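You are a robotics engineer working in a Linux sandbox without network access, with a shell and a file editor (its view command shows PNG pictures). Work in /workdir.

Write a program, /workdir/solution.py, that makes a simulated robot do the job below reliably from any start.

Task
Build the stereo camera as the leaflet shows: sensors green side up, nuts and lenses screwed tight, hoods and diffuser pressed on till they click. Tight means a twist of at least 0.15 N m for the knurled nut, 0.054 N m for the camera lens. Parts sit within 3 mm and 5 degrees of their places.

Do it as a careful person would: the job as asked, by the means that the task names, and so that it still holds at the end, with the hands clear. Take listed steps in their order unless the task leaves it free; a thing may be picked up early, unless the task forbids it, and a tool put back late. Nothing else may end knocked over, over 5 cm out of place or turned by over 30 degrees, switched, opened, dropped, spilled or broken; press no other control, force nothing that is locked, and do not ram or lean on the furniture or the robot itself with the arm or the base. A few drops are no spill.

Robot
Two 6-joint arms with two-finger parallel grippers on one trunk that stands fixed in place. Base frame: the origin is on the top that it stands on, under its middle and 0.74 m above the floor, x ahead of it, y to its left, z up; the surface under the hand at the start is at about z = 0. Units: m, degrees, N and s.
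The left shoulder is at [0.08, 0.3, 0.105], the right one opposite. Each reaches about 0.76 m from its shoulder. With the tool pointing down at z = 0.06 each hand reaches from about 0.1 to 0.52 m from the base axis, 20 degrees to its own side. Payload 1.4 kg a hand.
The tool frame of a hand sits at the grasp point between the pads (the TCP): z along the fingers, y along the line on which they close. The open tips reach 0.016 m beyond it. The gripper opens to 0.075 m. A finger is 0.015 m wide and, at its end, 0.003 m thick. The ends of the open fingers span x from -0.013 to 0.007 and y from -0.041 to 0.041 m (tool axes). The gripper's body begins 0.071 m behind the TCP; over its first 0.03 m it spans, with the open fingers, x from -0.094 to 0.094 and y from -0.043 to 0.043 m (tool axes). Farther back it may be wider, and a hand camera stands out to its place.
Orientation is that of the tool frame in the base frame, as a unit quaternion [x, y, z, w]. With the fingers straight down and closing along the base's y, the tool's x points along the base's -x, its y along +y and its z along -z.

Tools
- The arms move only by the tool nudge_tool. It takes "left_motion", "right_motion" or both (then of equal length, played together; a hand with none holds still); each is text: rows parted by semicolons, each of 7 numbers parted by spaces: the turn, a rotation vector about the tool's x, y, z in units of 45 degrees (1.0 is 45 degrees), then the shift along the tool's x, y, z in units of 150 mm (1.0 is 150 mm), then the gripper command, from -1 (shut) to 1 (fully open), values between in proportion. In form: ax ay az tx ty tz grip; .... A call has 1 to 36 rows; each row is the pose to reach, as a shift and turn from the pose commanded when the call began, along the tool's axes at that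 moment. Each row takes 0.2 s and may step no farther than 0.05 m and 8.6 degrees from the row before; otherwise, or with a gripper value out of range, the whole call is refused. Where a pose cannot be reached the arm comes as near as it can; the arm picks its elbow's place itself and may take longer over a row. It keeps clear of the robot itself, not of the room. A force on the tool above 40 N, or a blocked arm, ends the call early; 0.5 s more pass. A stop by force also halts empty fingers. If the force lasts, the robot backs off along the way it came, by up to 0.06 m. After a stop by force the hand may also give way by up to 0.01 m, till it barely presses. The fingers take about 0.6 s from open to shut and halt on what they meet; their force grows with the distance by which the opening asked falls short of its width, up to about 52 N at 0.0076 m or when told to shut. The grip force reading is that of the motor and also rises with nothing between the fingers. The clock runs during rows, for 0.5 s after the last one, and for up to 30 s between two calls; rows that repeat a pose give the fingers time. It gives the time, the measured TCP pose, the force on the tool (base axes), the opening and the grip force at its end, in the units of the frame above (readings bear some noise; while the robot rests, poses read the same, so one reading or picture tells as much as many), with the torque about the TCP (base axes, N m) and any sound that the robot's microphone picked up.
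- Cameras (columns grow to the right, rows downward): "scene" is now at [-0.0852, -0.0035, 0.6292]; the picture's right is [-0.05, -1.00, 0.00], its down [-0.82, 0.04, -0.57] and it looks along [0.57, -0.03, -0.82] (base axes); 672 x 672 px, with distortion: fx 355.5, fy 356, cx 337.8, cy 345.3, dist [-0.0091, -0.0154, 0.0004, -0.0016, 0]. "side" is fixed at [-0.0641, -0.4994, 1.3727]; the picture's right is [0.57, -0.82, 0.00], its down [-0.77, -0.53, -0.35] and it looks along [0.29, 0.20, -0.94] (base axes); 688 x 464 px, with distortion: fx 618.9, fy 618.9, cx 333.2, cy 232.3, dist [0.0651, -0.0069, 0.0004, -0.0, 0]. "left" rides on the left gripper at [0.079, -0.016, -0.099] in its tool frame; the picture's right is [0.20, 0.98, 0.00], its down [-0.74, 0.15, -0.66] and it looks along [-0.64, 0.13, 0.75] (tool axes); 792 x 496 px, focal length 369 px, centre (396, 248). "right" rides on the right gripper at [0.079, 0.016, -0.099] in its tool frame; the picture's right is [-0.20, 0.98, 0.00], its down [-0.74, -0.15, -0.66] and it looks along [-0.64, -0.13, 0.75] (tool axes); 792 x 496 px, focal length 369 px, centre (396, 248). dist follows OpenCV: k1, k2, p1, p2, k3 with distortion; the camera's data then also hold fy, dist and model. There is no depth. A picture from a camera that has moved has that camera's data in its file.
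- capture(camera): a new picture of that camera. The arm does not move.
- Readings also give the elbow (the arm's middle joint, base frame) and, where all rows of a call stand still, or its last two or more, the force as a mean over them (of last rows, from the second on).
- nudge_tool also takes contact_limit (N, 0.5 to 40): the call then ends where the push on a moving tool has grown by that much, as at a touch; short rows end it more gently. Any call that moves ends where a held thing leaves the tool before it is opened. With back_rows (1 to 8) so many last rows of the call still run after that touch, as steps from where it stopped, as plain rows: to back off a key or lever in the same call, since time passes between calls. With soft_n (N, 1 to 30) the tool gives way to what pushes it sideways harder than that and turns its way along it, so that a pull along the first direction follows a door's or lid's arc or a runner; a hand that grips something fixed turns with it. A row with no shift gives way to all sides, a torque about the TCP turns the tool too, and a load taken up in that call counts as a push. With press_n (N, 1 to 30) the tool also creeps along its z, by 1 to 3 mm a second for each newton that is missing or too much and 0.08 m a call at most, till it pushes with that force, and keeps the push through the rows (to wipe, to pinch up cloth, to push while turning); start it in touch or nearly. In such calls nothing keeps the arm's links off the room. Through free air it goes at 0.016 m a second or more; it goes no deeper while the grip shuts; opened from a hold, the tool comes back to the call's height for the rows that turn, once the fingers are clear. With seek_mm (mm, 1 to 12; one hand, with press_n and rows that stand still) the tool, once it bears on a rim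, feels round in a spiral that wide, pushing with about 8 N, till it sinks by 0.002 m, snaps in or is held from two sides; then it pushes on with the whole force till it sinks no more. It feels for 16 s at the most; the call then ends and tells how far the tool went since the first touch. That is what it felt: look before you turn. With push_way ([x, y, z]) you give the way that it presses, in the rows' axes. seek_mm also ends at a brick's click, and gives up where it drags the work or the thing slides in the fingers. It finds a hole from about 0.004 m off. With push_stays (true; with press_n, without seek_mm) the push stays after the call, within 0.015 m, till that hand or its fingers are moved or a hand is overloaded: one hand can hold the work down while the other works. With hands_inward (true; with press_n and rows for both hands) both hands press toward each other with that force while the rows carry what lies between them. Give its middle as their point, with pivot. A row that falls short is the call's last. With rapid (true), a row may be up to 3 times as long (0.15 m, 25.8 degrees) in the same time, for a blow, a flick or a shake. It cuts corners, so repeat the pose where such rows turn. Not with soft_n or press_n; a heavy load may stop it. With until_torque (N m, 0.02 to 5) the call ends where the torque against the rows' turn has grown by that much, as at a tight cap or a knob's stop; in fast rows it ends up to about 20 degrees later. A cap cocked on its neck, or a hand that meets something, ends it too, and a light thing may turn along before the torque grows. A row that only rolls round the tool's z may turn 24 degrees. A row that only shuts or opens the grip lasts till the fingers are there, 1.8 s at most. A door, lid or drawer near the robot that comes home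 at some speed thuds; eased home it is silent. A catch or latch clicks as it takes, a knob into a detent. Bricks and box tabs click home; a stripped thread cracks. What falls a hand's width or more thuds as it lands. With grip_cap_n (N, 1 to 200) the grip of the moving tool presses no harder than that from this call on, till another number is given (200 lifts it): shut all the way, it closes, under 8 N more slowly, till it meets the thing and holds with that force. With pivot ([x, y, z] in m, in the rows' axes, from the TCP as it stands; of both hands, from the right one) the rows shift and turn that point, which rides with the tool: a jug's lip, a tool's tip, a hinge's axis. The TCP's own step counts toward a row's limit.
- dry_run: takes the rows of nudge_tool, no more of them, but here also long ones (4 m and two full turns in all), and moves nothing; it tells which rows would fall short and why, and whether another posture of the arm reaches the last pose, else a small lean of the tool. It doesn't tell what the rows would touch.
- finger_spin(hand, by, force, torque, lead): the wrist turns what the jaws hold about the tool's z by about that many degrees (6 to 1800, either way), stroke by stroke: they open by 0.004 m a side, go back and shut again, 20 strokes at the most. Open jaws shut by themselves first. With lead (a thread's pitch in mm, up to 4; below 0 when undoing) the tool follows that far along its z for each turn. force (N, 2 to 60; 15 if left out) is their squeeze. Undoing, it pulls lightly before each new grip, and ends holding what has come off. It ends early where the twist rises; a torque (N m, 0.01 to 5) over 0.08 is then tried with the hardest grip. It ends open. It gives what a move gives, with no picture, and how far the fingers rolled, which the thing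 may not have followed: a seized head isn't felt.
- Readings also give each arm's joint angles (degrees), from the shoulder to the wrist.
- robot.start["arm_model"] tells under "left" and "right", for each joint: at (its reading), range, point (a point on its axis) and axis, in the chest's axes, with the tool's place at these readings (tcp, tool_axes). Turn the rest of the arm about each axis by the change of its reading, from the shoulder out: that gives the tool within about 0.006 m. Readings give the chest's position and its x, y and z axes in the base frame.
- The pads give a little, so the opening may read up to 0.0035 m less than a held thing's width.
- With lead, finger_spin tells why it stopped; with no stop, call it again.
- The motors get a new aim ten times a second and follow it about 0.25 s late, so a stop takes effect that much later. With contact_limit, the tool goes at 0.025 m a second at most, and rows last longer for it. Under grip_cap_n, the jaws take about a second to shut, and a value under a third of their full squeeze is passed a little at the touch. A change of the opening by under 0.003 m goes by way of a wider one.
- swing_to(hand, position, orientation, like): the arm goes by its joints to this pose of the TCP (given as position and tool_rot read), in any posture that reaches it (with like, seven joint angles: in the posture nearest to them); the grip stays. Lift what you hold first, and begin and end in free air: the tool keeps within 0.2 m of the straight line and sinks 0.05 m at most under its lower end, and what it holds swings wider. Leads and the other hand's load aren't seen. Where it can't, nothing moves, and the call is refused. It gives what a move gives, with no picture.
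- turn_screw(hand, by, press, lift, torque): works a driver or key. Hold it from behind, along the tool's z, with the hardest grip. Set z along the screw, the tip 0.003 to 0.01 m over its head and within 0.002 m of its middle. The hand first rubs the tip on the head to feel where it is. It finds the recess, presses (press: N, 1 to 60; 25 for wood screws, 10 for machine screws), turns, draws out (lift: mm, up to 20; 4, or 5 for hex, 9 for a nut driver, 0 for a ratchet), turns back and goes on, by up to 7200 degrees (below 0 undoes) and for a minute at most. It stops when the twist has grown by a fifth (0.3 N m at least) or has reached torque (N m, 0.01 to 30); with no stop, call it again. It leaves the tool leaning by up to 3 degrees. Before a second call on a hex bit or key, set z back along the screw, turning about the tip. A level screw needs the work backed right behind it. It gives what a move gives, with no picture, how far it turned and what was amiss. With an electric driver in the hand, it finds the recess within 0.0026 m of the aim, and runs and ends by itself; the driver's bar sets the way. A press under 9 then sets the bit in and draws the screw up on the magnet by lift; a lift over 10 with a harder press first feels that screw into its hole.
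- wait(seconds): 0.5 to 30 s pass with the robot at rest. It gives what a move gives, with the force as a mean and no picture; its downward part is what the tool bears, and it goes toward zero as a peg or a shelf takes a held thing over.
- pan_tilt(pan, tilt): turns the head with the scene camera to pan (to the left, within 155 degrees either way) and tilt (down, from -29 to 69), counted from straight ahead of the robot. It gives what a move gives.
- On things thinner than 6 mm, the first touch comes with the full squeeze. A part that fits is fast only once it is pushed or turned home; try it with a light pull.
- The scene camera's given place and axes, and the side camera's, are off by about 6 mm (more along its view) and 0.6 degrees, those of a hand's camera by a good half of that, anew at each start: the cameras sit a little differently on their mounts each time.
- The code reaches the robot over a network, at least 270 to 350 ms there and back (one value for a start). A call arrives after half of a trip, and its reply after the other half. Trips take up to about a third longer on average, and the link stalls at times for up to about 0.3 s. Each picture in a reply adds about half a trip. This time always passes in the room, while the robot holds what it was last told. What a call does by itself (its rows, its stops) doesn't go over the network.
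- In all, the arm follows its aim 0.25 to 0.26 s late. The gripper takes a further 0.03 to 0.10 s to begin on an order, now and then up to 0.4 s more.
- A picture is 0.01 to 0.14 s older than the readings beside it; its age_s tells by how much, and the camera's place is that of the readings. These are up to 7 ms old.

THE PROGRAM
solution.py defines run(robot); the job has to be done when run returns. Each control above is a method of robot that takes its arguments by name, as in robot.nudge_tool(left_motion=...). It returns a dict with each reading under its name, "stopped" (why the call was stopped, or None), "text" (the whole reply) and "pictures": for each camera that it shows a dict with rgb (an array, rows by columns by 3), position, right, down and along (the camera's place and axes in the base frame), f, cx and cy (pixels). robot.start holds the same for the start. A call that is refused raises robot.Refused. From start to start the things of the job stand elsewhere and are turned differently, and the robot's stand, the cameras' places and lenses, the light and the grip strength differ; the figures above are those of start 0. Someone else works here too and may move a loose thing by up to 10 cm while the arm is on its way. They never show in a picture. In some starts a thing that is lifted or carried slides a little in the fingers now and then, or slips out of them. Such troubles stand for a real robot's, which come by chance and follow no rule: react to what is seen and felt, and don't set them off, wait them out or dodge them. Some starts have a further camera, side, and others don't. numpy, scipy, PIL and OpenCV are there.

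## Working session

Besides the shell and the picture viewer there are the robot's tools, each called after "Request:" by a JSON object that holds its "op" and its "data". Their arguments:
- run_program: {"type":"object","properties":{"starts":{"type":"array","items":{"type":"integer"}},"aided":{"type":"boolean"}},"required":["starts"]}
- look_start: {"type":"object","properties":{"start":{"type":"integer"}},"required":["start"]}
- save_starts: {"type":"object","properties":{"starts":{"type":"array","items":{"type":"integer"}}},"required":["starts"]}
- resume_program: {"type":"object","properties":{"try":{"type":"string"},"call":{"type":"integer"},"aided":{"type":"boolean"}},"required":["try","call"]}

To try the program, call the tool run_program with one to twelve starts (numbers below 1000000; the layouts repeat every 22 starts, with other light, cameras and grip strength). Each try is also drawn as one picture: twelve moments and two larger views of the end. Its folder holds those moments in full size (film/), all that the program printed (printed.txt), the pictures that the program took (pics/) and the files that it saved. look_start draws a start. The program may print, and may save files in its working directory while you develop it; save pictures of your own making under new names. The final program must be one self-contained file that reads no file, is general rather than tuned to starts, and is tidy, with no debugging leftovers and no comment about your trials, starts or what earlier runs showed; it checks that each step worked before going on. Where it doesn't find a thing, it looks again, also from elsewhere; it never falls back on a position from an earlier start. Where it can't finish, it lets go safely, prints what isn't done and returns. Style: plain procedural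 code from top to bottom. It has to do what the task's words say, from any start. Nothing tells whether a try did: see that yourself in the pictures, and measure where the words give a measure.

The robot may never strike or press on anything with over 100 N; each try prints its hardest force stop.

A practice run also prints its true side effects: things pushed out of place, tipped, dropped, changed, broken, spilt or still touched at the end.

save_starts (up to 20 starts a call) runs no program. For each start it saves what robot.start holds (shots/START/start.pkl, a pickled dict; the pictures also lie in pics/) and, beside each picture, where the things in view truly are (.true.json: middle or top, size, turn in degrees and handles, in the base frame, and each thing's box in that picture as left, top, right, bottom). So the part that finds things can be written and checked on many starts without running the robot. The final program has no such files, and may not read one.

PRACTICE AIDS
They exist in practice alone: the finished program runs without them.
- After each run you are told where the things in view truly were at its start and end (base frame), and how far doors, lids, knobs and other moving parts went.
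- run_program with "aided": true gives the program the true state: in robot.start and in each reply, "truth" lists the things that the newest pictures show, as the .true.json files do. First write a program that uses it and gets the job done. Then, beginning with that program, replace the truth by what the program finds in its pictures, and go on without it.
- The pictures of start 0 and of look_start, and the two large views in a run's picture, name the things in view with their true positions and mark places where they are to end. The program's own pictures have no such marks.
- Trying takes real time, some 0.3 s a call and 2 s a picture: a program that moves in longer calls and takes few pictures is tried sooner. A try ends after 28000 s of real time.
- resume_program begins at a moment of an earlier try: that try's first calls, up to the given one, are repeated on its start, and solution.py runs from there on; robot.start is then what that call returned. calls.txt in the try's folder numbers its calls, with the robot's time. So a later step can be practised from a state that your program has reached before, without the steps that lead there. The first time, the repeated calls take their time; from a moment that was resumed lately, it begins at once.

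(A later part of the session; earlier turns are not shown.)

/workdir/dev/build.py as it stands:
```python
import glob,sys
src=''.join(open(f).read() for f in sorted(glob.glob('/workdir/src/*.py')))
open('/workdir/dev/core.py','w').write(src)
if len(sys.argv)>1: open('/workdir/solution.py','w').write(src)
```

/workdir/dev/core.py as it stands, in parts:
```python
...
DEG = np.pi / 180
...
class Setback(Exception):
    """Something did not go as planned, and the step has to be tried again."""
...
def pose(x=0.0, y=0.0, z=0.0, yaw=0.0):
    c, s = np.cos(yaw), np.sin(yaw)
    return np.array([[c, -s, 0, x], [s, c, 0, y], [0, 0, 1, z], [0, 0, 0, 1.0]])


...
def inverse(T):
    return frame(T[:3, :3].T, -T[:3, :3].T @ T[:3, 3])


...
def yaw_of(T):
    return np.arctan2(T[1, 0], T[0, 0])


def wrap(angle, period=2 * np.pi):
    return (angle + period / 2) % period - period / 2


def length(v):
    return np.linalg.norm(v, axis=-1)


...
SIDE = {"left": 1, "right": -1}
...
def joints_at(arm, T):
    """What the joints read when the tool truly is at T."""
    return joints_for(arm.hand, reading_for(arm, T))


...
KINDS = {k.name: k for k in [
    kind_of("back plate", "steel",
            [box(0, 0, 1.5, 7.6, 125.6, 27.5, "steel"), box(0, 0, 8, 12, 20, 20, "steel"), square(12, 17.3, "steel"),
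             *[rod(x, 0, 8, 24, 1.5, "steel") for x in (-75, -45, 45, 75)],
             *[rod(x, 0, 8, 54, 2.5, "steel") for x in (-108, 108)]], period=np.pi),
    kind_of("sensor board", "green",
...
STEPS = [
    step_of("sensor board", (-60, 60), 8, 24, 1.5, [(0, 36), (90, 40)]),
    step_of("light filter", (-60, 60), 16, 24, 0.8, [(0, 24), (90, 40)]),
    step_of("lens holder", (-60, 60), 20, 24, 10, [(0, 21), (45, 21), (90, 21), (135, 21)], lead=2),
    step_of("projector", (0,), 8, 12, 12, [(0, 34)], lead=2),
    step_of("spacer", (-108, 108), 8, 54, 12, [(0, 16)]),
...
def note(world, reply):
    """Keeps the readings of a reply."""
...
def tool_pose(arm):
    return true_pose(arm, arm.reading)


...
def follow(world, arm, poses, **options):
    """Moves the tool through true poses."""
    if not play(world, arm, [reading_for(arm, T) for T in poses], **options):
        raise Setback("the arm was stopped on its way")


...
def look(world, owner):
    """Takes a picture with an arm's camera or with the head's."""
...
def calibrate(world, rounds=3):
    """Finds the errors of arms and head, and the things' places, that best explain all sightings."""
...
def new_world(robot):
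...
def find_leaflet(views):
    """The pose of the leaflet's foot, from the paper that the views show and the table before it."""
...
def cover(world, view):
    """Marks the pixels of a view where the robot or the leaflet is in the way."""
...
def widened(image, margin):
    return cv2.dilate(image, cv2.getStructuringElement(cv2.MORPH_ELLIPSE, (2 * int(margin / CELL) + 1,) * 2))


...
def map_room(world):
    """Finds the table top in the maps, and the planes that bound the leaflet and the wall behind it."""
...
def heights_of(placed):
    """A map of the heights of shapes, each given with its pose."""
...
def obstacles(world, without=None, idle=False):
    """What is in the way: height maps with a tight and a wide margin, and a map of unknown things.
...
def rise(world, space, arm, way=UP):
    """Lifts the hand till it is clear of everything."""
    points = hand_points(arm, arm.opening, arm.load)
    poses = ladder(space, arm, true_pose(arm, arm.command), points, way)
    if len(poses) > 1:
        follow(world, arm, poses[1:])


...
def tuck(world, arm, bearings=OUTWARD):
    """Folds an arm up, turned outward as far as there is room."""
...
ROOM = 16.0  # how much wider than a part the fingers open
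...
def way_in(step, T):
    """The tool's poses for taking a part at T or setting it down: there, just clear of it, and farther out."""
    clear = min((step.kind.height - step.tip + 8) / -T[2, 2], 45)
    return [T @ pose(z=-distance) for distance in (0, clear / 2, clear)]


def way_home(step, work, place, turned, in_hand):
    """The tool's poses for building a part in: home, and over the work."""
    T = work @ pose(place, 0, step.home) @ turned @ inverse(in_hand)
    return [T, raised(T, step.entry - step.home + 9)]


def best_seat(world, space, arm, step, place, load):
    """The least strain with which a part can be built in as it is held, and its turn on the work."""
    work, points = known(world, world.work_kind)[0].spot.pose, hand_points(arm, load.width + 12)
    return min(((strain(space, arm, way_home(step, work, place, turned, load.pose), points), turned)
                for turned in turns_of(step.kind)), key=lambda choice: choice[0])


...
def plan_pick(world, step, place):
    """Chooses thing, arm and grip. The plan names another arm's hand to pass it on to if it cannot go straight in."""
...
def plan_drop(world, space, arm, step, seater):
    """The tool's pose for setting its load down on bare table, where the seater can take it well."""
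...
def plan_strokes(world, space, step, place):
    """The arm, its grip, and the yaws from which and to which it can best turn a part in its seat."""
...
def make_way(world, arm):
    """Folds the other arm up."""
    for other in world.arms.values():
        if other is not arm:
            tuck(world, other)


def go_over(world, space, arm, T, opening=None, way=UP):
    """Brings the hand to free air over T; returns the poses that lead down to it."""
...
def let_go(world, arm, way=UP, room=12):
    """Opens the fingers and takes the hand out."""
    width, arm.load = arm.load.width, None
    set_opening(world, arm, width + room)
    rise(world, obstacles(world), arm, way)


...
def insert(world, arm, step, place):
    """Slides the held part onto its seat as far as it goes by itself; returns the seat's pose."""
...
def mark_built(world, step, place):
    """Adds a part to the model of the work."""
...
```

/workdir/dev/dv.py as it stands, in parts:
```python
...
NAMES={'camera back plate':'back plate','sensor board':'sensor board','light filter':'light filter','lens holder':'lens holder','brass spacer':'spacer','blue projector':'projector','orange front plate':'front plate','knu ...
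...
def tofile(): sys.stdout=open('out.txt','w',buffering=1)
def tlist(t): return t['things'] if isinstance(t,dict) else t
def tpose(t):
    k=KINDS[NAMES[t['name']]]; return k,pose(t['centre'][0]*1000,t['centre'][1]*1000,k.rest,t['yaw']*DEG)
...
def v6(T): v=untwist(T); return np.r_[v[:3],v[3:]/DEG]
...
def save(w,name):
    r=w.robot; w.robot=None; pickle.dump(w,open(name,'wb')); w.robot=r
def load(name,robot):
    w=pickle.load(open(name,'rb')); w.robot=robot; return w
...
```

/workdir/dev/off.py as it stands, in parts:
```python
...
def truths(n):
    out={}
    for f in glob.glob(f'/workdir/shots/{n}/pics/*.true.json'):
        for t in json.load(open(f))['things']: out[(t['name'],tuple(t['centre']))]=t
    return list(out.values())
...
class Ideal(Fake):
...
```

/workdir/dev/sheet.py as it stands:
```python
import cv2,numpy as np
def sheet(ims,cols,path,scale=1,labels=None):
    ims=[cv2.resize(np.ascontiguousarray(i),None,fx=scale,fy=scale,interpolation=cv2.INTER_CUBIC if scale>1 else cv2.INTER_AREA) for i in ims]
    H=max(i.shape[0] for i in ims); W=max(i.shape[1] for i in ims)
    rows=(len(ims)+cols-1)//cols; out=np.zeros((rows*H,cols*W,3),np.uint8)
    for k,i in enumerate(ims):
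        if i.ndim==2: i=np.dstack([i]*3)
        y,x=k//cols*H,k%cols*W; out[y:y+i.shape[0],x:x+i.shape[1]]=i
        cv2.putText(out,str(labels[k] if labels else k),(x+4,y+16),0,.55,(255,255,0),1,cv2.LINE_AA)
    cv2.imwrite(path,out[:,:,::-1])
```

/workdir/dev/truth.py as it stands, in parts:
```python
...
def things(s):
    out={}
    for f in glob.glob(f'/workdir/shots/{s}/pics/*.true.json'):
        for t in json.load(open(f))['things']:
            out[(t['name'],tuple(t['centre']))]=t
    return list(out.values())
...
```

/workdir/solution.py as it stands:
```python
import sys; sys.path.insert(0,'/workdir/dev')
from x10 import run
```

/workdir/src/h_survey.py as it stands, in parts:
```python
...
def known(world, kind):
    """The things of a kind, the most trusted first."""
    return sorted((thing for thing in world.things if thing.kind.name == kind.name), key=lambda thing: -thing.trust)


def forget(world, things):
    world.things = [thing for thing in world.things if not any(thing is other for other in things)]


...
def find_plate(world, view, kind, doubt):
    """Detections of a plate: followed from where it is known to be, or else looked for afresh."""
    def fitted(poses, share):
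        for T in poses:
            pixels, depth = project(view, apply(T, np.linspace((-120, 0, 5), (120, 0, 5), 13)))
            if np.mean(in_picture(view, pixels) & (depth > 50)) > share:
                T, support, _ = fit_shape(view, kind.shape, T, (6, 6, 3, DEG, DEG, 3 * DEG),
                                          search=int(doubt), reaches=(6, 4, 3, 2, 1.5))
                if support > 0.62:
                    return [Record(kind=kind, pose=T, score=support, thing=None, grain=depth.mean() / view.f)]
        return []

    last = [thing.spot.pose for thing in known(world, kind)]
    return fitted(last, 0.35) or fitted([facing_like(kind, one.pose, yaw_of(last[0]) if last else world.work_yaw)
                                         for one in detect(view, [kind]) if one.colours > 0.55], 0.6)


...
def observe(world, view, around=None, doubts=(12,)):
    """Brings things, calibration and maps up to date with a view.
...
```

```bash
cd /workdir; sed -i 's/if one.colours > 0.55\], 0.6)/if one.colours > 0.45], 0.6)/' src/h_survey.py; python dev/build.py; cd dev; cat > t_plan.py <<'E'
from off import *
import os,traceback
def world_of(n):
    f=f'/tmp/w{n}.pkl'; d=pickle.load(open(f'/workdir/shots/{n}/start.pkl','rb'))
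    if os.path.exists(f): w=load(f,Ideal(d)); note(w,w.robot.r)
    else:
        w=new_world(Ideal(d)); v=look(w,w.head); w.leaflet=find_leaflet([cover(w,v)]); observe(w,v); map_room(w); save(w,f)
    for a in w.arms.values(): a.command=a.reading
    old=w.things; w.things=[]; w.to_do=[(s,p) for s in STEPS for p in s.places]
    for m in (n,n+22) if n+22<40 else (n,):
      for t in truths(m):
        if t['name'] in NAMES:
            k,T=tpose(t)
            if not any(length((h.spot.pose-T)[:2,3])<25 for h in w.things) and m==n: w.things.append(Record(kind=k,spot=Record(pose=T),trust=1,shot=None))
    for h in old:
        if not any(length((h.spot.pose-o.spot.pose)[:2,3])<35 for o in w.things): w.things.append(h)
    w.bare|=widened(np.uint8(~w.seen|(heights_of([(h.kind.shape,h.spot.pose) for h in old])>0)),12)>0
    return w
for n in map(int,sys.argv[1:]):
    w=world_of(n); t=time.time(); o=f'{n}: '
    for a in w.arms.values(): tuck(w,a)
    while w.to_do:
        step,place=w.to_do[0]; o+=step.kind.name.split()[-1][:4]+' '
        try:
            for i in range(3):
                if not known(w,step.kind): raise Setback('unknown')
                p=plan_pick(w,step,place); a=p.arm; make_way(w,a)
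                o+=f'{a.hand[0]}{np.arccos(-p.tool[2,2])/DEG:.0f}'
                poses=go_over(w,obstacles(w),a,way_in(step,p.tool)[-1],p.load.width+ROOM,-p.tool[:3,2]); follow(w,a,poses+[p.tool],opening=p.load.width); a.load=p.load; forget(w,[p.thing]); rise(w,obstacles(w),a,-p.tool[:3,2])
                sp=obstacles(w)
                if p.direct:
                    c,tu=best_seat(w,sp,a,step,place,a.load); H=way_home(step,known(w,w.work_kind)[0].spot.pose,place,tu,a.load.pose); follow(w,a,go_over(w,sp,a,H[1])+[H[0]]); let_go(w,a); break
                g=plan_drop(w,sp,a,step,p.seater); follow(w,a,go_over(w,sp,a,g@pose(z=-10),way=-g[:3,2])+[g]); T=tool_pose(a)@a.load.pose; w.things.append(Record(kind=step.kind,spot=Record(pose=T),trust=2,shot=None)); let_go(w,a); o+='>'
            if step.fix=='screw': s=plan_strokes(w,obstacles(w,idle=True),step,place); o+=f'[{s.arm.hand[0]}{np.arccos(-s.load.pose[2,2])/DEG:.0f}/{s.span/DEG:.0f}]'
        except Setback as e:
            o+=f'!!{e}'.upper() if 'unknown' not in str(e) else '?'
            for a in w.arms.values(): a.load=None
        o+=' '; mark_built(w,step,place)
    print(o,f'{time.time()-t:.0f}s rows {w.robot.rows}')
E
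rm /tmp/w*.pkl; export OMP_NUM_THREADS=1 OPENBLAS_NUM_THREADS=1; (python t_plan.py 0 1 2 3 4 5 6 7 8 9 10 > /tmp/a.txt 2>&1 &  python t_plan.py 11 12 13 14 15 16 17 18 19 20 21 > /tmp/b.txt 2>&1; wait); cat /tmp/a.txt /tmp/b.txt
```

```text
0: boar r0 boar l0 filt r12 filt l0 hold r0 hold l0 proj l12 spac r0 spac r0 plat r0 nut r0[r0/230] nut r24[r0/230] lens r12[r0/230] lens r24[r0/230] hood r0 hood r45>r0 diff r0  10s rows 1052
1: boar l0 boar !!THE SENSOR BOARD OR ITS PLACE IS OUT OF REACH filt l0 filt l0 hold l0 hold l0 proj l0 spac l0 spac l12 plat l0 nut l0[l0/220] nut l0[l0/180] lens l0[l0/210] lens l0[l0/190] hood l0 hood l24 diff l0  8s rows 657
2: boar l0 boar l0 filt l0 filt l0 hold l0 hold l0 proj l0 spac l0 spac l24 plat l0 nut l0[l0/220] nut l35>l0[l0/230] lens l0[l0/210] lens l0[l0/180] hood l0 hood r0>l0 diff l0  10s rows 992
3: boar l0 boar l0 filt l0 filt l0 hold l0 hold l0 proj l12 spac l0 spac l24 plat l0 nut l0[l0/220] nut l0[l0/180] lens l0[l0/210] lens r0>l0[l0/190] hood l0 hood l24 diff l0  9s rows 842
4: boar r0 boar r24 filt r0 filt r12 hold r0 hold r12 proj r12 spac r0 spac r0 plat r0 nut r0[r0/200] nut r12[r0/230] lens r0[r0/190] lens r24[r0/220] hood r0 hood ? diff r24  7s rows 732
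5: boar r0 boar l0>r0 filt l0 filt r12 hold r0 hold r0 proj l24 spac r0 spac r24 plat r0 nut l0[l0/230] nut r12[r0/180] lens r0[r0/200] lens r55>r0[r0/190] hood r0 hood r12 diff r45>r0  10s rows 1116
6: boar r0 boar r0 filt r0 filt r0 hold r0 hold r12 proj r0 spac r0 spac r0 plat r0 nut r12[r0/190] nut r24[r12/160] lens r0[r0/190] lens r45>r0[r12/200] hood r0 hood r45>r12 diff r24  9s rows 829
7: boar r0 boar r0 filt r0 filt r24 hold r12 hold l12>r0 proj r0 spac r0 spac r35>r0 plat r0 nut r0[r0/230] nut r24[r0/200] lens r0[r0/230] lens r0[r0/210] hood r0 hood r0 diff ?  9s rows 834
8: boar r24 boar l0 filt l12 filt l0 hold l0 hold l0 proj l12 spac l24 spac l0 plat l12 nut l24[l35/120] nut r0[r0/230] lens l35>l12[l24/140] lens r35>l0[l0/230] hood l24 hood l45>l0 diff r12  17s rows 1264
9: boar r0 boar !!THE SENSOR BOARD OR ITS PLACE IS OUT OF REACH filt r0 filt r24 hold r0 hold r24 proj !!THE PROJECTOR OR ITS PLACE IS OUT OF REACH spac l0 spac r35 plat r12 nut r0[r0/230] nut r35[r45/100] lens r12[r12/190] lens r35>r24[r35/110] hood r55>r12 hood !!THE HOOD OR ITS PLACE IS OUT OF REACH diff r35>r12  12s rows 803
10: boar r0 boar l35>r0 filt r0 filt r0 hold r0 hold r0 proj r0 spac r0 spac l0>r0 plat r0 nut r0[r0/230] nut r0[r0/200] lens r0[r0/230] lens r0[r0/210] hood r0 hood r0 diff ?  8s rows 913
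11: boar l0 boar l0 filt l0 filt l0 hold l0 hold l0 proj l12 spac l0 spac l0 plat l0 nut l0[l0/230] nut l24[l0/180] lens l0[l0/220] lens l0[l0/190] hood l12 hood l35>l0 diff l0  8s rows 826
12: boar l0 boar r24 filt r0 filt r0 hold l0 hold r0 proj r0 spac r0 spac r24 plat r0 nut l0[l0/230] nut !!THE NUT OR ITS PLACE IS OUT OF REACH lens r0[r0/200] lens r24[r0/190] hood r0 hood r24 diff r0  9s rows 909
13: boar l12 boar ? filt l0 filt l0 hold l0 hold l0 proj l12 spac l0 spac r12 plat l0 nut l0[l0/200] nut r0[l0/230] lens l12[l0/190] lens l24[l0/230] hood r0>l0 hood r24 diff l0  10s rows 900
14: boar l0 boar l0 filt l12 filt l24 hold l0 hold l24 proj r0 spac l0 spac l45>r0 plat l0 nut l0[l0/220] nut r0[r0/230] lens l0[l0/210] lens l0[l0/190] hood l0 hood r0 diff l0  14s rows 1127
15: boar l0 boar l0 filt l0 filt l0 hold l0 hold l0 proj l0 spac l0 spac l0 plat l0 nut l0[l0/200] nut l0[l0/230] lens l0[l0/190] lens l0[l0/230] hood l0 hood l0 diff l24  8s rows 765
16: boar l0 boar l0 filt l0 filt l0 hold l0 hold l0 proj l0 spac l0 spac l35>l0 plat l0 nut l0[l0/230] nut l12[l0/180] lens l0[l0/220] lens l0[l0/190] hood l0 hood l24 diff l0  8s rows 779
17: boar l0 boar l24 filt l0 filt r0 hold r0 hold l24 proj r0 spac l0 spac r0 plat r0 nut r0[r0/210] nut r0[r0/180] lens r0[r0/210] lens r24[r0/190] hood r0 hood r0 diff r24  9s rows 854
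18: boar l0 boar l0 filt l0 filt l0 hold l0 hold l0 proj l0 spac l0 spac l0 plat l0 nut l0[l0/190] nut r0[r0/230] lens l12[l0/180] lens r0[l0/230] hood l0 hood r12 diff l0  9s rows 893
19: boar r0 boar l12>r0 filt l12 filt r24 hold r0 hold r0 proj r0 spac r0 spac r24 plat r0 nut r0[r0/210] nut r24[r0/180] lens r12[r0/200] lens r24[r0/180] hood r0 hood r0 diff r24  12s rows 1029
20: boar l24 boar l0>r0 filt r0 filt r0 hold r0 hold r0 proj r0 spac r0 spac r0 plat r0 nut r0[r0/230] nut l35>r0[r0/190] lens r0[r0/230] lens r0[r0/200] hood r0 hood r0 diff r0  9s rows 969
21: boar l0 boar l45>l0 filt l0 filt l0 hold l0 hold l0 proj l0 spac l0 spac l0 plat l0 nut l0[l0/220] nut l0[l0/180] lens l0[l0/210] lens l12[l0/190] hood l0 hood l24 diff r24>l0  9s rows 917
```

```bash
cd /workdir/dev; df -h /workdir | tail -1; du -sh ../runs; cat > wrap.py <<'E'
"""logging wrapper round core (development only)"""
import os
os.environ['OMP_NUM_THREADS']=os.environ['OPENBLAS_NUM_THREADS']='1'
from dv import *
import core,gzip,traceback,glob,json
cv2.setNumThreads(1)
G=Record(R=None,w=None,depth=0,stop=None)
def P(*a): print(f'[{G.R.n} {G.R.t:.0f}s]'+' '*G.depth,*a)
def f1(x): return '('+' '.join(f'{v:.1f}' for v in np.ravel(x))+')'
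def hook(name,before=None,after=None):
    f=getattr(core,name)
    def g(*a,**k):
        if before: before(*a,**k)
        r=f(*a,**k)
        if after: after(r,*a,**k)
        return r
    setattr(core,name,g)
def ck(w,tag):
    r=w.robot; w.robot=None
    with gzip.open(f'w{G.R.n}.pkl.gz','wb',1) as f: pickle.dump(w,f)
    w.robot=r
def restore(path,robot):
    w=pickle.load(gzip.open(path,'rb')); w.robot=robot; by={s.kind.name:s for s in core.STEPS}; w.to_do=[(by[s.kind.name],p) for s,p in w.to_do]
    for t in w.things:
        if t.kind.name!='back plate' and t.kind.rest==core.KINDS[t.kind.name].rest: t.kind=core.KINDS[t.kind.name]
    return w
def things(w):
    out=[]
    for t in w.things:
        d=[(length((T-t.spot.pose)[:2,3]),k.name) for k,T in G.true]; e,nm=min(d) if d else (0,'')
        out.append(f"{t.kind.name.split()[-1][:4]}{t.trust*100:.0f}"+(f':{e:.0f}' if nm==t.kind.name and e<40 else f'@{t.spot.pose[0,3]:.0f},{t.spot.pose[1,3]:.0f}'))
    return ' '.join(out)
def tr(w,name):
    if not G.R.truth: return ''
    return ' '.join(f"T{f1(np.array(t['centre'])*1000)}y{t['yaw']:.0f}t{t['tilt']}" for t in tlist(G.R.truth) if NAMES.get(t['name'])==name)
def install():
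    def b_build(w,step,place):
        if G.stop and G.stop(w): raise SystemExit
        ck(w,''); P('=====',step.kind.name,place,f'cpu{time.process_time():.0f}')
    hook('build_in',b_build)
    hook('look_round',None,lambda r,w,**k: P('round',things(w),'leaflet',f1(w.leaflet[:2,3]),f'{yaw_of(w.leaflet)/DEG:.0f}'))
    hook('calibrate_arm',None,lambda r,w,a: P('calibrated',a.hand,f1(a.error[:10]/DEG),f1(a.error[10:13]),'mount',f1((a.mount-a.given_mount)[:3,3]),'misfit',f1(np.percentile(core.calibrate(w),[50,90,100]))))
    hook('observe',None,lambda r,w,v,**k: v.shot.owner.hand and P(' observe',v.shot.owner.hand,r,sum(t.shot is v.shot for t in w.things),'of',len(w.things)))
    hook('plan_pick',None,lambda p,w,s,pl: P(' plan',p.arm.hand,f'pitch {np.arccos(-p.tool[2,2])/DEG:.0f} q6 {core.joints_at(p.arm,p.tool)[5]/DEG:.0f} w{p.load.width} cost {p.cost:.1f}',p.direct,f1(p.tool[:3,3]),f'trust {p.thing.trust:.2f}'))
    hook('pick',None,lambda p,w,s,pl: P(' picked',f'open {p.arm.opening:.1f} su {p.arm.load.support:.2f}',f1(v6(inverse(p.load.pose)@p.arm.load.pose))))
    def b_load(a,v): G.lp=a.load.pose
    hook('find_load',b_load,lambda r,a,v: P('  load',f1(v6(inverse(G.lp)@a.load.pose)),f'su {G.fit[1]:.2f}'))
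    def a_fit(r,*a,**k): G.fit=r
    hook('fit_shape',None,a_fit)
    hook('find_work',None,lambda r,w,v,g,o=(): G.quiet or P('  work',f1(v6(inverse(g)@r)),f'su {G.fit[1]:.2f}'))
    G.quiet=False
    def state(a,seat): return f1(v6(inverse(seat)@core.tool_pose(a)@a.load.pose))+' F'+f1(a.force)
    hook('line_up',None,lambda r,w,a,s,p: P('  lined',state(a,r),'cmd',f1((a.command-a.reading)[:3,3])))
    hook('lower',None,lambda r,w,a,seat,h,st: P(f'  lower {h:.1f}',state(a,seat)))
    hook('set_down',lambda *a: P(' set down'))
    hook('search',lambda w,k: P(' search',k.name))
    def b_seen(*a): G.quiet=True
    def a_seen(r,w,a,s,p,h): G.quiet=False; P(f'  seen z {r[1]:.2f} su {r[2]:.2f}',f'M {a.torque[2]:.2f}')
    hook('seen_in_seat',b_seen,a_seen)
    hook('plan_strokes',lambda w,*a: ck(w,''),lambda p,*a: P(' strokes',p.arm.hand,f'pitch {np.arccos(-p.load.pose[2,2])/DEG:.0f} span {p.span/DEG:.0f}'))
    hook('recover',lambda w: ck(w,''))
    init=core.Setback.__init__
    def new(s,*a): init(s,*a); P('SETBACK',*a,[f.name for f in traceback.extract_stack()[:-1] if f.name!='g'][-5:])
    core.Setback.__init__=new
class Log(Rec):
    def __getattr__(s,k):
        f=getattr(s.r,k)
        def g(**kw):
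            r=f(**kw); s.n+=1; s.last=r; s.t=r.get('time',s.t)
            if r.get('truth'):
                s.truth=r['truth']
                if s.n<70:
                    for t in tlist(s.truth):
                        if t['name'] in NAMES and not any(length((tpose(t)[1]-T)[:2,3])<5 for k_,T in G.true): G.true.append(tpose(t))
            extra={a:b for a,b in r.items() if a not in s.start and a not in('taken','stops so far') and 'allow a turn' not in a and a not in('truth','pictures') and 'mean force' not in a and not a.startswith('stop')}
            if r.get('stopped') or extra: P('   !!',k,str(r.get('stopped'))[:110],str(extra)[:200])
            if k=='nudge_tool' and 'until_torque' not in kw and kw.get('left_motion',kw.get('right_motion')).count(';')==2 and sys._getframe(3).f_code.co_name in('screw_in','tighten'):
                h='left' if 'left_motion' in kw else 'right'; P('   twist',r[h+'_wrist_torque'],r[h+'_opening'])
            json.dump({h:r.get(h+'_opening') for h in SIDE}|{'n':s.n},open(f'pic{s.n}.json','w')) if 0 else None
            if k=='capture': G.caps.write(json.dumps([s.n,kw['camera'],r.get('left_opening'),r.get('right_opening')])+'\n'); G.caps.flush()
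            return r
        return g
def main(robot,resume=None,stop=None,body=None):
    tofile(); R=G.R=Log(robot); G.true=[]; G.stop=stop; G.caps=open('caps.txt','w'); install()
    try:
        if resume:
            R.n=int(resume.split('/w')[-1].split('.')[0]); w=restore(resume,R); core.note(w,robot.start)
            if body: return body(w)
            core.new_world=lambda r: w; core.survey=lambda w: None
        core.run(R)
    except SystemExit: pass
    except BaseException: traceback.print_exc(file=sys.stdout)
    P('end',f'cpu{time.process_time():.0f}')
E
cat > ../solution.py <<'E'
import sys
sys.path.insert(0, "/workdir/dev")
import wrap
def run(robot):
    wrap.main(robot, stop=lambda w: len(w.to_do) <= 13)
E
```

```text
/dev/vda        252G  2.5G   79G   4% /
551M	../runs
```

Request:
{"op": "run_program", "data": {"starts": [0,13,8,3], "aided": true}}

```text
start 0: the program ran to its end; ended at 380 s after 176 calls; force stops 0; side effects: none; picture: runs/020_start0/film.png
truly, at the start (base frame, m): camera back plate middle [0.351, -0.063, 0.027], turned 132.0 degrees; sensor board middle [0.193, -0.148, 0.004], turned 102.0 degrees; light filter middle [0.185, 0.187, 0.016], turned -26.0 degrees; lens holder middle [0.066, 0.143, 0.012], turned -147.0 degrees; brass spacer middle [0.138, -0.166, 0.015], turned 133.0 degrees; sensor board middle [0.331, 0.174, 0.004], turned 141.0 degrees; light filter middle [0.251, 0.155, 0.016], turned -26.0 degrees; lens holder middle [0.201, -0.031, 0.012], turned 110.0 degrees; brass spacer middle [0.433, -0.031, 0.015], turned -70.0 degrees; blue projector middle [0.417, 0.07, 0.023], turned 68.0 degrees; orange front plate middle [0.316, -0.155, 0.019], turned -50.0 degrees; knurled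 nut middle [0.565, -0.079, 0.008], turned -174.0 degrees; camera lens middle [0.591, -0.467, 0.017], turned -57.0 degrees; lens hood middle [0.489, -0.33, 0.018], turned -67.0 degrees; knurled nut middle [0.381, -0.327, 0.008], turned 139.0 degrees; camera lens middle [0.534, -0.18, 0.017], turned 114.0 degrees
truly, at the end (base frame, m): camera back plate middle [0.351, -0.063, 0.027], turned 132.0 degrees; sensor board middle [0.391, -0.107, 0.012], turned -48.0 degrees; light filter middle [0.391, -0.107, 0.018], turned -48.0 degrees; lens holder middle [0.066, 0.143, 0.012], turned -147.0 degrees; brass spacer middle [0.138, -0.166, 0.015], turned 133.0 degrees; sensor board middle [0.311, -0.018, 0.012], turned 132.0 degrees; light filter middle [0.311, -0.018, 0.018], turned -49.0 degrees; lens holder middle [0.201, -0.031, 0.012], turned 110.0 degrees; brass spacer middle [0.433, -0.031, 0.015], turned -70.0 degrees; blue projector middle [0.417, 0.07, 0.023], turned 68.0 degrees; orange front plate middle [0.316, -0.155, 0.019], turned -50.0 degrees; knurled nut middle [0.565, -0.079, 0.008], turned -174.0 degrees; camera lens middle [0.591, -0.467, 0.017], turned -57.0 degrees; lens hood middle [0.489, -0.33, 0.018], turned -67.0 degrees; knurled nut middle [0.381, -0.327, 0.008], turned 139.0 degrees; camera lens middle [0.534, -0.18, 0.017], turned 114.0 degrees

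start 13: the program ran to its end; ended at 328 s after 154 calls; force stops 0; side effects: none; picture: runs/020_start13/film.png
truly, at the start (base frame, m): camera back plate middle [0.376, 0.136, 0.027], turned -93.0 degrees; sensor board middle [0.543, 0.423, 0.004], turned 53.0 degrees; light filter middle [0.329, 0.385, 0.016], turned -68.0 degrees; lens holder middle [0.244, 0.306, 0.012], turned -14.0 degrees; brass spacer middle [0.469, 0.31, 0.015], turned 29.0 degrees; light filter middle [0.356, 0.316, 0.016], turned -68.0 degrees; lens holder middle [0.31, 0.518, 0.012], turned -32.0 degrees; brass spacer middle [0.49, -0.074, 0.015], turned 149.0 degrees; blue projector middle [0.495, 0.258, 0.023], turned 61.0 degrees; orange front plate middle [0.276, 0.133, 0.019], turned -87.0 degrees; knurled nut middle [0.207, 0.133, 0.008], turned 87.0 degrees; camera lens middle [0.474, -0.028, 0.017], turned -144.0 degrees; lens hood middle [0.31, -0.272, 0.018], turned -125.0 degrees; knurled nut middle [0.44, -0.083, 0.008], turned 127.0 degrees; camera lens middle [0.247, -0.153, 0.017], turned -40.0 degrees; lens hood middle [0.457, -0.182, 0.018], turned 127.0 degrees
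truly, at the end (base frame, m): camera back plate middle [0.376, 0.136, 0.027], turned -93.0 degrees; sensor board middle [0.38, 0.196, 0.012], turned -94.0 degrees; light filter middle [0.38, 0.196, 0.018], turned -94.0 degrees; lens holder middle [0.244, 0.306, 0.012], turned -14.0 degrees; sensor board middle [0.373, 0.076, 0.012], turned 87.0 degrees; light filter middle [0.373, 0.076, 0.018], turned -93.0 degrees; lens holder middle [0.31, 0.518, 0.012], turned -32.0 degrees; brass spacer middle [0.49, -0.074, 0.015], turned 149.0 degrees; blue projector middle [0.495, 0.258, 0.023], turned 61.0 degrees; orange front plate middle [0.276, 0.133, 0.019], turned -87.0 degrees; knurled nut middle [0.207, 0.133, 0.008], turned 87.0 degrees; camera lens middle [0.474, -0.028, 0.017], turned -144.0 degrees; lens hood middle [0.31, -0.272, 0.018], turned -125.0 degrees; knurled nut middle [0.44, -0.083, 0.008], turned 127.0 degrees; camera lens middle [0.247, -0.153, 0.017], turned -40.0 degrees; lens hood middle [0.457, -0.182, 0.018], turned 127.0 degrees

start 8: the program ran to its end; ended at 376 s after 133 calls; force stops 0; side effects: none; picture: runs/020_start8/film.png
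truly, at the start (base frame, m): camera back plate middle [0.395, 0.019, 0.027], turned 179.0 degrees; sensor board middle [-0.056, 0.105, 0.004], turned -94.0 degrees; light filter middle [0.15, 0.067, 0.016], turned -11.0 degrees; lens holder middle [0.372, 0.222, 0.012], turned 46.0 degrees; brass spacer middle [0.129, -0.013, 0.015], turned 13.0 degrees; sensor board middle [0.445, -0.13, 0.004], turned 145.0 degrees; light filter middle [0.222, 0.053, 0.016], turned -11.0 degrees; lens holder middle [0.287, 0.156, 0.012], turned -83.0 degrees; brass spacer middle [0.129, -0.064, 0.015], turned 39.0 degrees; blue projector middle [0.472, 0.15, 0.023], turned 34.0 degrees; orange front plate middle [0.38, -0.055, 0.019], turned 0.0 degrees; knurled nut middle [0.309, -0.167, 0.008], turned 99.0 degrees; camera lens middle [0.611, 0.153, 0.017], turned 164.0 degrees; lens hood middle [0.549, 0.118, 0.018], turned 95.0 degrees; knurled nut middle [0.347, 0.16, 0.008], turned -125.0 degrees; camera lens middle [0.625, -0.205, 0.017], turned -33.0 degrees
truly, at the end (base frame, m): camera back plate middle [0.395, 0.019, 0.027], turned 179.0 degrees; sensor board middle [-0.056, 0.105, 0.004], turned -94.0 degrees; light filter middle [0.15, 0.067, 0.016], turned -11.0 degrees; lens holder middle [0.372, 0.222, 0.012], turned 46.0 degrees; brass spacer middle [0.129, -0.013, 0.015], turned 13.0 degrees; sensor board middle [0.336, 0.02, 0.012], turned 179.0 degrees; light filter middle [0.222, 0.053, 0.016], turned -11.0 degrees; lens holder middle [0.287, 0.156, 0.012], turned -83.0 degrees; brass spacer middle [0.129, -0.064, 0.015], turned 39.0 degrees; blue projector middle [0.472, 0.15, 0.023], turned 34.0 degrees; orange front plate middle [0.38, -0.055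, 0.019], turned 0.0 degrees; knurled nut middle [0.309, -0.167, 0.008], turned 99.0 degrees; camera lens middle [0.611, 0.153, 0.017], turned 164.0 degrees; lens hood middle [0.549, 0.118, 0.018], turned 95.0 degrees; knurled nut middle [0.347, 0.16, 0.008], turned -125.0 degrees; camera lens middle [0.625, -0.205, 0.017], turned -33.0 degrees

start 3: the program ran to its end; ended at 291 s after 142 calls; force stops 0; side effects: none; picture: runs/020_start3/film.png
truly, at the start (base frame, m): camera back plate middle [0.334, 0.262, 0.027], turned -90.0 degrees; sensor board middle [0.22, 0.494, 0.004], turned 36.0 degrees; light filter middle [0.36, 0.535, 0.016], turned -98.0 degrees; lens holder middle [0.156, 0.528, 0.012], turned -32.0 degrees; brass spacer middle [0.38, 0.607, 0.015], turned -54.0 degrees; sensor board middle [0.436, 0.476, 0.004], turned -170.0 degrees; light filter middle [0.35, 0.461, 0.016], turned -98.0 degrees; lens holder middle [0.412, 0.226, 0.012], turned 135.0 degrees; brass spacer middle [0.562, 0.542, 0.015], turned 144.0 degrees; blue projector middle [0.514, 0.489, 0.023], turned 43.0 degrees; orange front plate middle [0.236, 0.212, 0.019], turned -95.0 degrees; knurled nut middle [0.448, 0.366, 0.008], turned -120.0 degrees; camera lens middle [0.449, 0.134, 0.017], turned -165.0 degrees; lens hood middle [0.243, 0.023, 0.018], turned 173.0 degrees; knurled nut middle [0.326, 0.083, 0.008], turned 156.0 degrees; camera lens middle [0.46, -0.123, 0.017], turned -152.0 degrees
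truly, at the end (base frame, m): camera back plate middle [0.333, 0.262, 0.027], turned -90.0 degrees; sensor board middle [0.333, 0.202, 0.012], turned -90.0 degrees; light filter middle [0.334, 0.202, 0.018], turned 90.0 degrees; lens holder middle [0.156, 0.528, 0.012], turned -32.0 degrees; brass spacer middle [0.38, 0.607, 0.015], turned -54.0 degrees; sensor board middle [0.334, 0.322, 0.012], turned -90.0 degrees; light filter middle [0.333, 0.322, 0.018], turned -90.0 degrees; lens holder middle [0.412, 0.226, 0.012], turned 135.0 degrees; brass spacer middle [0.562, 0.542, 0.015], turned 144.0 degrees; blue projector middle [0.514, 0.489, 0.023], turned 43.0 degrees; orange front plate middle [0.236, 0.212, 0.019], turned -95.0 degrees; knurled nut middle [0.448, 0.366, 0.008], turned -120.0 degrees; camera lens middle [0.449, 0.134, 0.017], turned -165.0 degrees; lens hood middle [0.243, 0.023, 0.018], turned 173.0 degrees; knurled nut middle [0.326, 0.083, 0.008], turned 156.0 degrees; camera lens middle [0.46, -0.123, 0.017], turned -152.0 degrees
```

```bash
cd /workdir/runs; cut -c1-230 020_start8/out.txt | head -90; echo; cut -c1-200 020_start0/out.txt | sed -n 14,62p
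```

```text
[6 7s] round nut71:4 boar73:2 nut70:5 boar63:6 filt66:2 proj61:7 diff57@503,-174 hood54:7 hold62:6 filt57:3 hood46@699,159 spac62:2 spac61:1 lens43:8 lens41:9 hold58:4 nut32@409,257 nut32@352,260 nut30@449,256 plat74:5 plat73:5 le
[14 29s] round nut71:4 boar74:2 nut71:5 boar63:6 filt66:2 proj61:6 diff58@503,-174 hood54:7 hold62:6 filt58:3 hood47@698,159 spac63:2 spac61:1 lens43:7 lens45:8 hold58:4 nut32@408,257 nut32@352,259 nut30@449,256 plat75:5 plat73:4 
[18 42s]  observe left True 12 of 21
[20 47s]  observe left True 10 of 21
[22 53s]  observe left True 9 of 21
[24 60s]  observe left True 8 of 21
[26 67s]  observe left True 9 of 21
[27 71s] calibrated left (-1.1 -0.3 -0.7 -1.5 1.1 3.1 0.1 0.0 0.1 0.6) (-4.5 -0.1 -1.7) mount (1.0 1.8 5.1) misfit (0.3 0.7 1.9)
[31 77s]  observe right True 11 of 22
[33 82s]  observe right True 8 of 22
[35 89s]  observe right True 13 of 22
[37 96s]  observe right True 11 of 22
[39 102s]  observe right True 9 of 22
[40 110s] calibrated right (-1.1 -0.1 1.2 -1.6 1.2 3.0 0.1 0.1 0.6 0.5) (-3.6 2.1 4.2) mount (0.7 3.0 0.5) misfit (0.4 0.9 3.2)
[46 117s] round nut88:5 boar74:2 nut85:5 boar75:6 filt81:2 proj75:6 diff90@501,-175 hood81:7 hold87:6 filt77:3 hood80@696,157 spac89:2 spac88:2 lens54:7 hold89:4 nut32@408,256 nut32@352,258 nut30@448,255 plat89:5 plat89:5 hold64@6
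[46 117s] ===== sensor board -60 cpu44
[46 117s]  plan right pitch 0 q6 -56 w36 cost 0.7 True (445.8 -135.8 17.0) trust 0.75
[48 130s]  observe right True 1 of 22
[48 130s]  plan right pitch 0 q6 -56 w36 cost 0.4 True (445.6 -135.6 17.0) trust 0.78
[57 143s] SETBACK the part left the fingers ['build_in', 'pick', 'rise', 'follow', 'play']
the part left the fingers
[65 156s] round nut88:5 boar74:2 nut85:5 filt81:2 proj75:6 diff90@501,-175 hood81:7 hold87:6 filt77:3 hood80@696,157 spac89:2 spac88:2 lens54:7 hold89:4 nut32@408,256 nut32@352,258 nut30@448,255 plat89:5 plat89:5 hold64@638,-218 l
[65 156s] ===== sensor board -60 cpu53
[65 156s]  plan right pitch 0 q6 -55 w36 cost 0.7 True (445.2 -136.1 17.0) trust 0.62
[67 168s]  observe right True 1 of 22
[67 168s]  plan right pitch 0 q6 -57 w36 cost 0.4 True (443.8 -135.4 17.0) trust 0.77
[77 183s]  picked open 35.4 su 0.78 (1.1 -0.2 -0.6 -0.1 -0.6 -0.2)
[80 188s]   load (-0.1 0.0 0.0 -0.4 -0.2 -0.2) su 0.85
[80 188s]   work (-0.0 0.1 1.3 0.6 0.1 -0.0) su 0.79
[82 190s]   load (-0.1 0.0 0.2 0.2 -0.0 0.1) su 0.85
[82 190s]   work (0.0 -0.2 0.7 0.3 0.1 -0.1) su 0.76
[85 194s]   lined (0.3 -0.2 15.1 -0.2 0.0 -0.1) F(0.2 1.2 -0.2) cmd (-0.3 0.3 3.4)
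[86 197s]   lower 9.0 (0.2 -0.3 9.3 -0.4 -0.1 -0.1) F(-1.4 -1.3 -1.3)
[87 199s]   lower -3.0 (0.7 -0.0 -1.0 -0.2 -0.2 -0.0) F(0.9 1.0 -0.9)
[89 202s] ===== sensor board 60 cpu55
[89 202s]  plan left pitch 12 q6 -66 w40 cost 3.9 True (-52.6 105.4 17.7) trust 0.74
[92 218s]    !! nudge_tool None {'left hand out of reach, approached as far as the arm can': "row 2 (row 2: the arm would meet the robot's body; short by 0.03 m and 7.0 degrees)"}
[92 218s] SETBACK the arm was stopped on its way ['build_in', 'pick', 'approach', 'go_over', 'travel']
the arm was stopped on its way
[99 233s] round nut88:5 boar74:1 nut85:5 filt81:2 proj75:6 diff90@501,-175 hood81:7 hold87:6 filt77:3 hood80@697,157 spac89:2 spac88:2 lens54:7 hold89:4 nut32@408,256 nut32@352,258 nut30@448,255 plat89:5 plat89:5 hold64@638,-218 l
[99 233s] ===== sensor board 60 cpu64
[99 233s]  plan left pitch 12 q6 -66 w40 cost 3.9 True (-52.6 105.4 17.7) trust 0.74
[100 248s]    !! nudge_tool None {'left hand out of reach, approached as far as the arm can': "row 33 (row 33: the arm would meet the robot's body; short by 0.014 m and 4.0 degrees)"}
[100 248s] SETBACK the arm was stopped on its way ['build_in', 'pick', 'approach', 'go_over', 'travel']
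the arm was stopped on its way
[107 263s] round nut88:5 boar74:2 nut85:5 filt81:2 proj75:6 diff90@501,-175 hood81:7 hold87:6 filt77:3 hood80@697,157 spac89:2 spac88:2 lens54:7 hold89:4 nut32@408,256 nut32@352,258 nut30@448,255 plat89:5 plat89:5 hold64@637,-218 
[107 263s] ===== sensor board 60 cpu72
[107 263s]  plan left pitch 12 q6 -66 w40 cost 3.9 True (-52.6 105.5 17.7) trust 0.74
[108 279s]    !! nudge_tool None {'left hand out of reach, approached as far as the arm can': "row 33 (row 33: the arm would meet the robot's body; short by 0.012 m and 3.0 degrees)"}
[108 279s] SETBACK the arm was stopped on its way ['build_in', 'pick', 'approach', 'go_over', 'travel']
the arm was stopped on its way
[115 294s] round nut88:5 boar74:2 nut85:5 filt81:2 proj75:6 diff90@501,-175 hood81:7 hold87:6 filt77:3 hood80@697,157 spac89:2 spac88:2 lens54:7 hold89:5 nut32@408,256 nut32@352,258 nut30@448,255 plat89:5 plat89:5 hold64@637,-218 
[115 294s] ===== sensor board 60 cpu79
[115 294s]  plan left pitch 12 q6 -66 w40 cost 3.9 True (-52.5 105.4 17.7) trust 0.74
[116 309s]    !! nudge_tool None {'left hand out of reach, approached as far as the arm can': "row 33 (row 33: the arm would meet the robot's body; short by 0.016 m and 5.0 degrees)"}
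[116 309s] SETBACK the arm was stopped on its way ['build_in', 'pick', 'approach', 'go_over', 'travel']
the arm was stopped on its way
[123 324s] round nut88:5 boar74:2 nut85:5 filt81:2 proj75:6 diff90@501,-175 hood81:7 hold87:6 filt77:3 hood80@697,157 spac89:2 spac88:2 lens54:7 hold89:5 nut32@408,256 nut32@352,258 nut30@448,255 plat89:5 plat89:5 hold64@637,-218 
[123 324s] ===== sensor board 60 cpu87
[123 324s]  plan left pitch 12 q6 -66 w40 cost 3.9 True (-52.5 105.5 17.7) trust 0.74
[124 339s]    !! nudge_tool None {'left hand out of reach, approached as far as the arm can': "row 33 (row 33: the arm would meet the robot's body; short by 0.012 m and 4.0 degrees)"}
[124 339s] SETBACK the arm was stopped on its way ['build_in', 'pick', 'approach', 'go_over', 'travel']
the arm was stopped on its way
[131 354s] round nut88:5 boar74:2 nut85:5 filt81:2 proj75:6 diff90@501,-175 hood81:7 hold87:6 filt77:3 hood80@697,157 spac89:2 spac88:2 lens54:7 hold89:5 nut32@408,256 nut32@352,258 nut30@448,255 plat89:5 plat89:5 hold64@637,-218 
[131 354s] ===== sensor board 60 cpu94
[131 354s]  plan left pitch 12 q6 -66 w40 cost 3.9 True (-52.5 105.5 17.7) trust 0.74
[132 369s]    !! nudge_tool None {'left hand out of reach, approached as far as the arm can': "row 33 (row 33: the arm would meet the robot's body; short by 0.014 m and 4.0 degrees)"}
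[132 369s] SETBACK the arm was stopped on its way ['build_in', 'pick', 'approach', 'go_over', 'travel']
the arm was stopped on its way
Not done: ['sensor board', 'light filter', 'light filter', 'lens holder', 'lens holder', 'projector', 'spacer', 'spacer', 'front plate', 'nut', 'nut', 'lens', 'lens', 'hood', 'hood', 'diffuser']
[133 376s] end cpu95

[41 120s] calibrated right (0.7 -0.2 -1.9 0.4 -0.3 -4.5 0.1 0.2 0.2 -0.6) (4.3 -1.3 -3.2) mount (-6.2 -2.8 1.0) misfit (0.4 1.1 7.2)
[47 127s] round nut86:8 diff88@414,-388 hold73:2 boar67:6 boar74:4 proj81:7 nut85:8 hold88:4 spac85:4 hood81@724,-261 lens67:8 filt75:4 filt57:4 hood83:8 plat86:6 plat84:5 lens62:11 spac79:7 spac84:7 
[47 127s] ===== sensor board -60 cpu48
[47 127s]  plan left pitch 0 q6 -8 w36 cost 0.7 True (331.7 179.7 17.0) trust 0.67
[49 140s]  observe left True 2 of 19
[49 140s]  plan left pitch 0 q6 -10 w36 cost 0.1 True (331.8 179.4 17.0) trust 0.77
[59 156s] SETBACK the part left the fingers ['build_in', 'pick', 'rise', 'follow', 'play']
the part left the fingers
[60 157s]    !! nudge_tool stopped in row 2 (left hand): the held thing left the tool; the commanded pose is now the measured one {}
[60 157s] SETBACK the arm was stopped on its way ['main', 'run', 'recover', 'tuck', 'travel']
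the arm was stopped on its way
[68 169s] round nut86:7 diff88@414,-389 hold73:2 boar74:4 proj81:6 nut85:8 hold88:4 spac85:4 hood81@724,-261 lens67:8 filt75:4 filt57:4 hood83:8 plat86:5 plat84:5 lens62:11 spac79:7 spac84:6 boar64:6 
[68 169s] ===== sensor board -60 cpu57
[68 169s]  plan left pitch 0 q6 -4 w36 cost 0.6 True (328.6 185.0 17.0) trust 0.64
[70 181s]  observe left True 2 of 19
[70 181s]  plan left pitch 0 q6 -6 w36 cost 0.1 True (329.2 185.1 17.0) trust 0.77
[82 199s]  picked open 35.4 su 0.86 (2.0 -0.0 -0.3 -0.1 -0.5 -0.1)
[85 203s]   load (-0.0 0.1 -0.2 -0.1 -0.7 0.4) su 0.78
[85 203s]   work (-2.1 -1.3 1.6 0.3 0.1 -0.2) su 0.75
[87 205s]   load (0.0 -0.0 -0.0 -0.1 -0.0 -0.1) su 0.79
[87 205s]   work (-0.4 -0.3 -0.0 0.1 0.1 -0.1) su 0.74
[88 207s]   lined (-0.2 -0.1 19.4 -0.4 -0.1 0.1) F(0.4 0.2 -0.5) cmd (0.2 -0.0 1.0)
[89 210s]   lower 9.0 (-0.0 -0.5 17.3 -0.4 -0.4 0.1) F(2.4 -1.5 7.6)
[90 223s]    !! nudge_tool stopped in row 2 (left hand): it sank and bears again, or is held from two sides; the commanded pose is now th {'the left tool went since the first touch': [0.0023, -0.0008,
[92 225s]   lower -3.0 (0.8 -0.8 -1.4 -0.7 0.1 -0.0) F(0.5 -1.7 1.6)
[94 229s] ===== sensor board 60 cpu59
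[94 229s]  plan right pitch 0 q6 48 w36 cost 1.2 True (196.2 -145.4 17.0) trust 0.74
[97 239s]  observe right True 5 of 18
[97 239s]  plan right pitch 0 q6 49 w36 cost 0.3 True (196.1 -145.4 17.0) trust 0.80
[109 257s]  picked open 35.4 su 0.77 (1.7 -0.1 0.2 -0.1 -0.8 -0.0)
[112 265s]   load (-0.1 0.1 0.1 -0.2 -0.0 -0.1) su 0.81
[112 265s]   work (0.7 1.2 -3.2 -0.4 -1.3 -0.3) su 0.86
[114 267s]   load (0.1 -0.0 -0.1 -0.1 -0.1 -0.1) su 0.80
[114 267s]   work (-0.4 0.2 -1.0 -0.2 -0.1 0.1) su 0.77
[118 273s]   lined (0.3 -2.0 21.7 0.1 0.0 0.1) F(0.2 0.1 1.5) cmd (1.5 1.0 -3.2)
[119 276s]   lower 9.0 (0.0 -1.8 20.6 0.2 0.1 0.1) F(1.1 -1.4 10.6)
[120 283s]    !! nudge_tool stopped in row 2 (right hand): it sank and bears again, or is held from two sides; the commanded pose is now t {'the right tool went since the first touch': [0.0018, 0.0009
[122 285s]   lower -3.0 (0.1 0.1 1.7 -0.0 0.1 0.2) F(1.2 0.2 3.6)
[123 287s]   lower -9.0 (-0.3 0.0 1.1 0.0 0.2 0.2) F(1.2 -1.4 7.3)
[125 290s] ===== light filter -60 cpu61
[125 290s]  plan left pitch 0 q6 13 w24 cost 1.2 True (252.4 159.1 30.3) trust 0.57
[128 297s]  observe left True 3 of 17
[128 297s]  plan left pitch 0 q6 13 w24 cost 0.7 True (252.7 159.4 30.3) trust 0.72
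[139 312s]  picked open 22.9 su 0.99 (1.5 -0.0 0.5 0.0 -0.3 0.1)
[142 317s]   load (-0.3 -0.0 0.3 0.2 0.3 0.3) su 0.97
[142 317s]   work (-1.6 -1.4 0.7 0.5 -0.0 -0.2) su 0.76
[144 319s]   load (0.2 0.0 -0.2 0.3 -0.6 0.1) su 0.91
[144 319s]   work (0.1 -0.1 0.3 0.2 0.0 -0.0) su 0.77
[148 325s]   lined (-0.8 0.4 8.0 0.2 0.0 -0.1) F(2.4 -2.2 0.5) cmd (0.4 -0.8 2.5)
```

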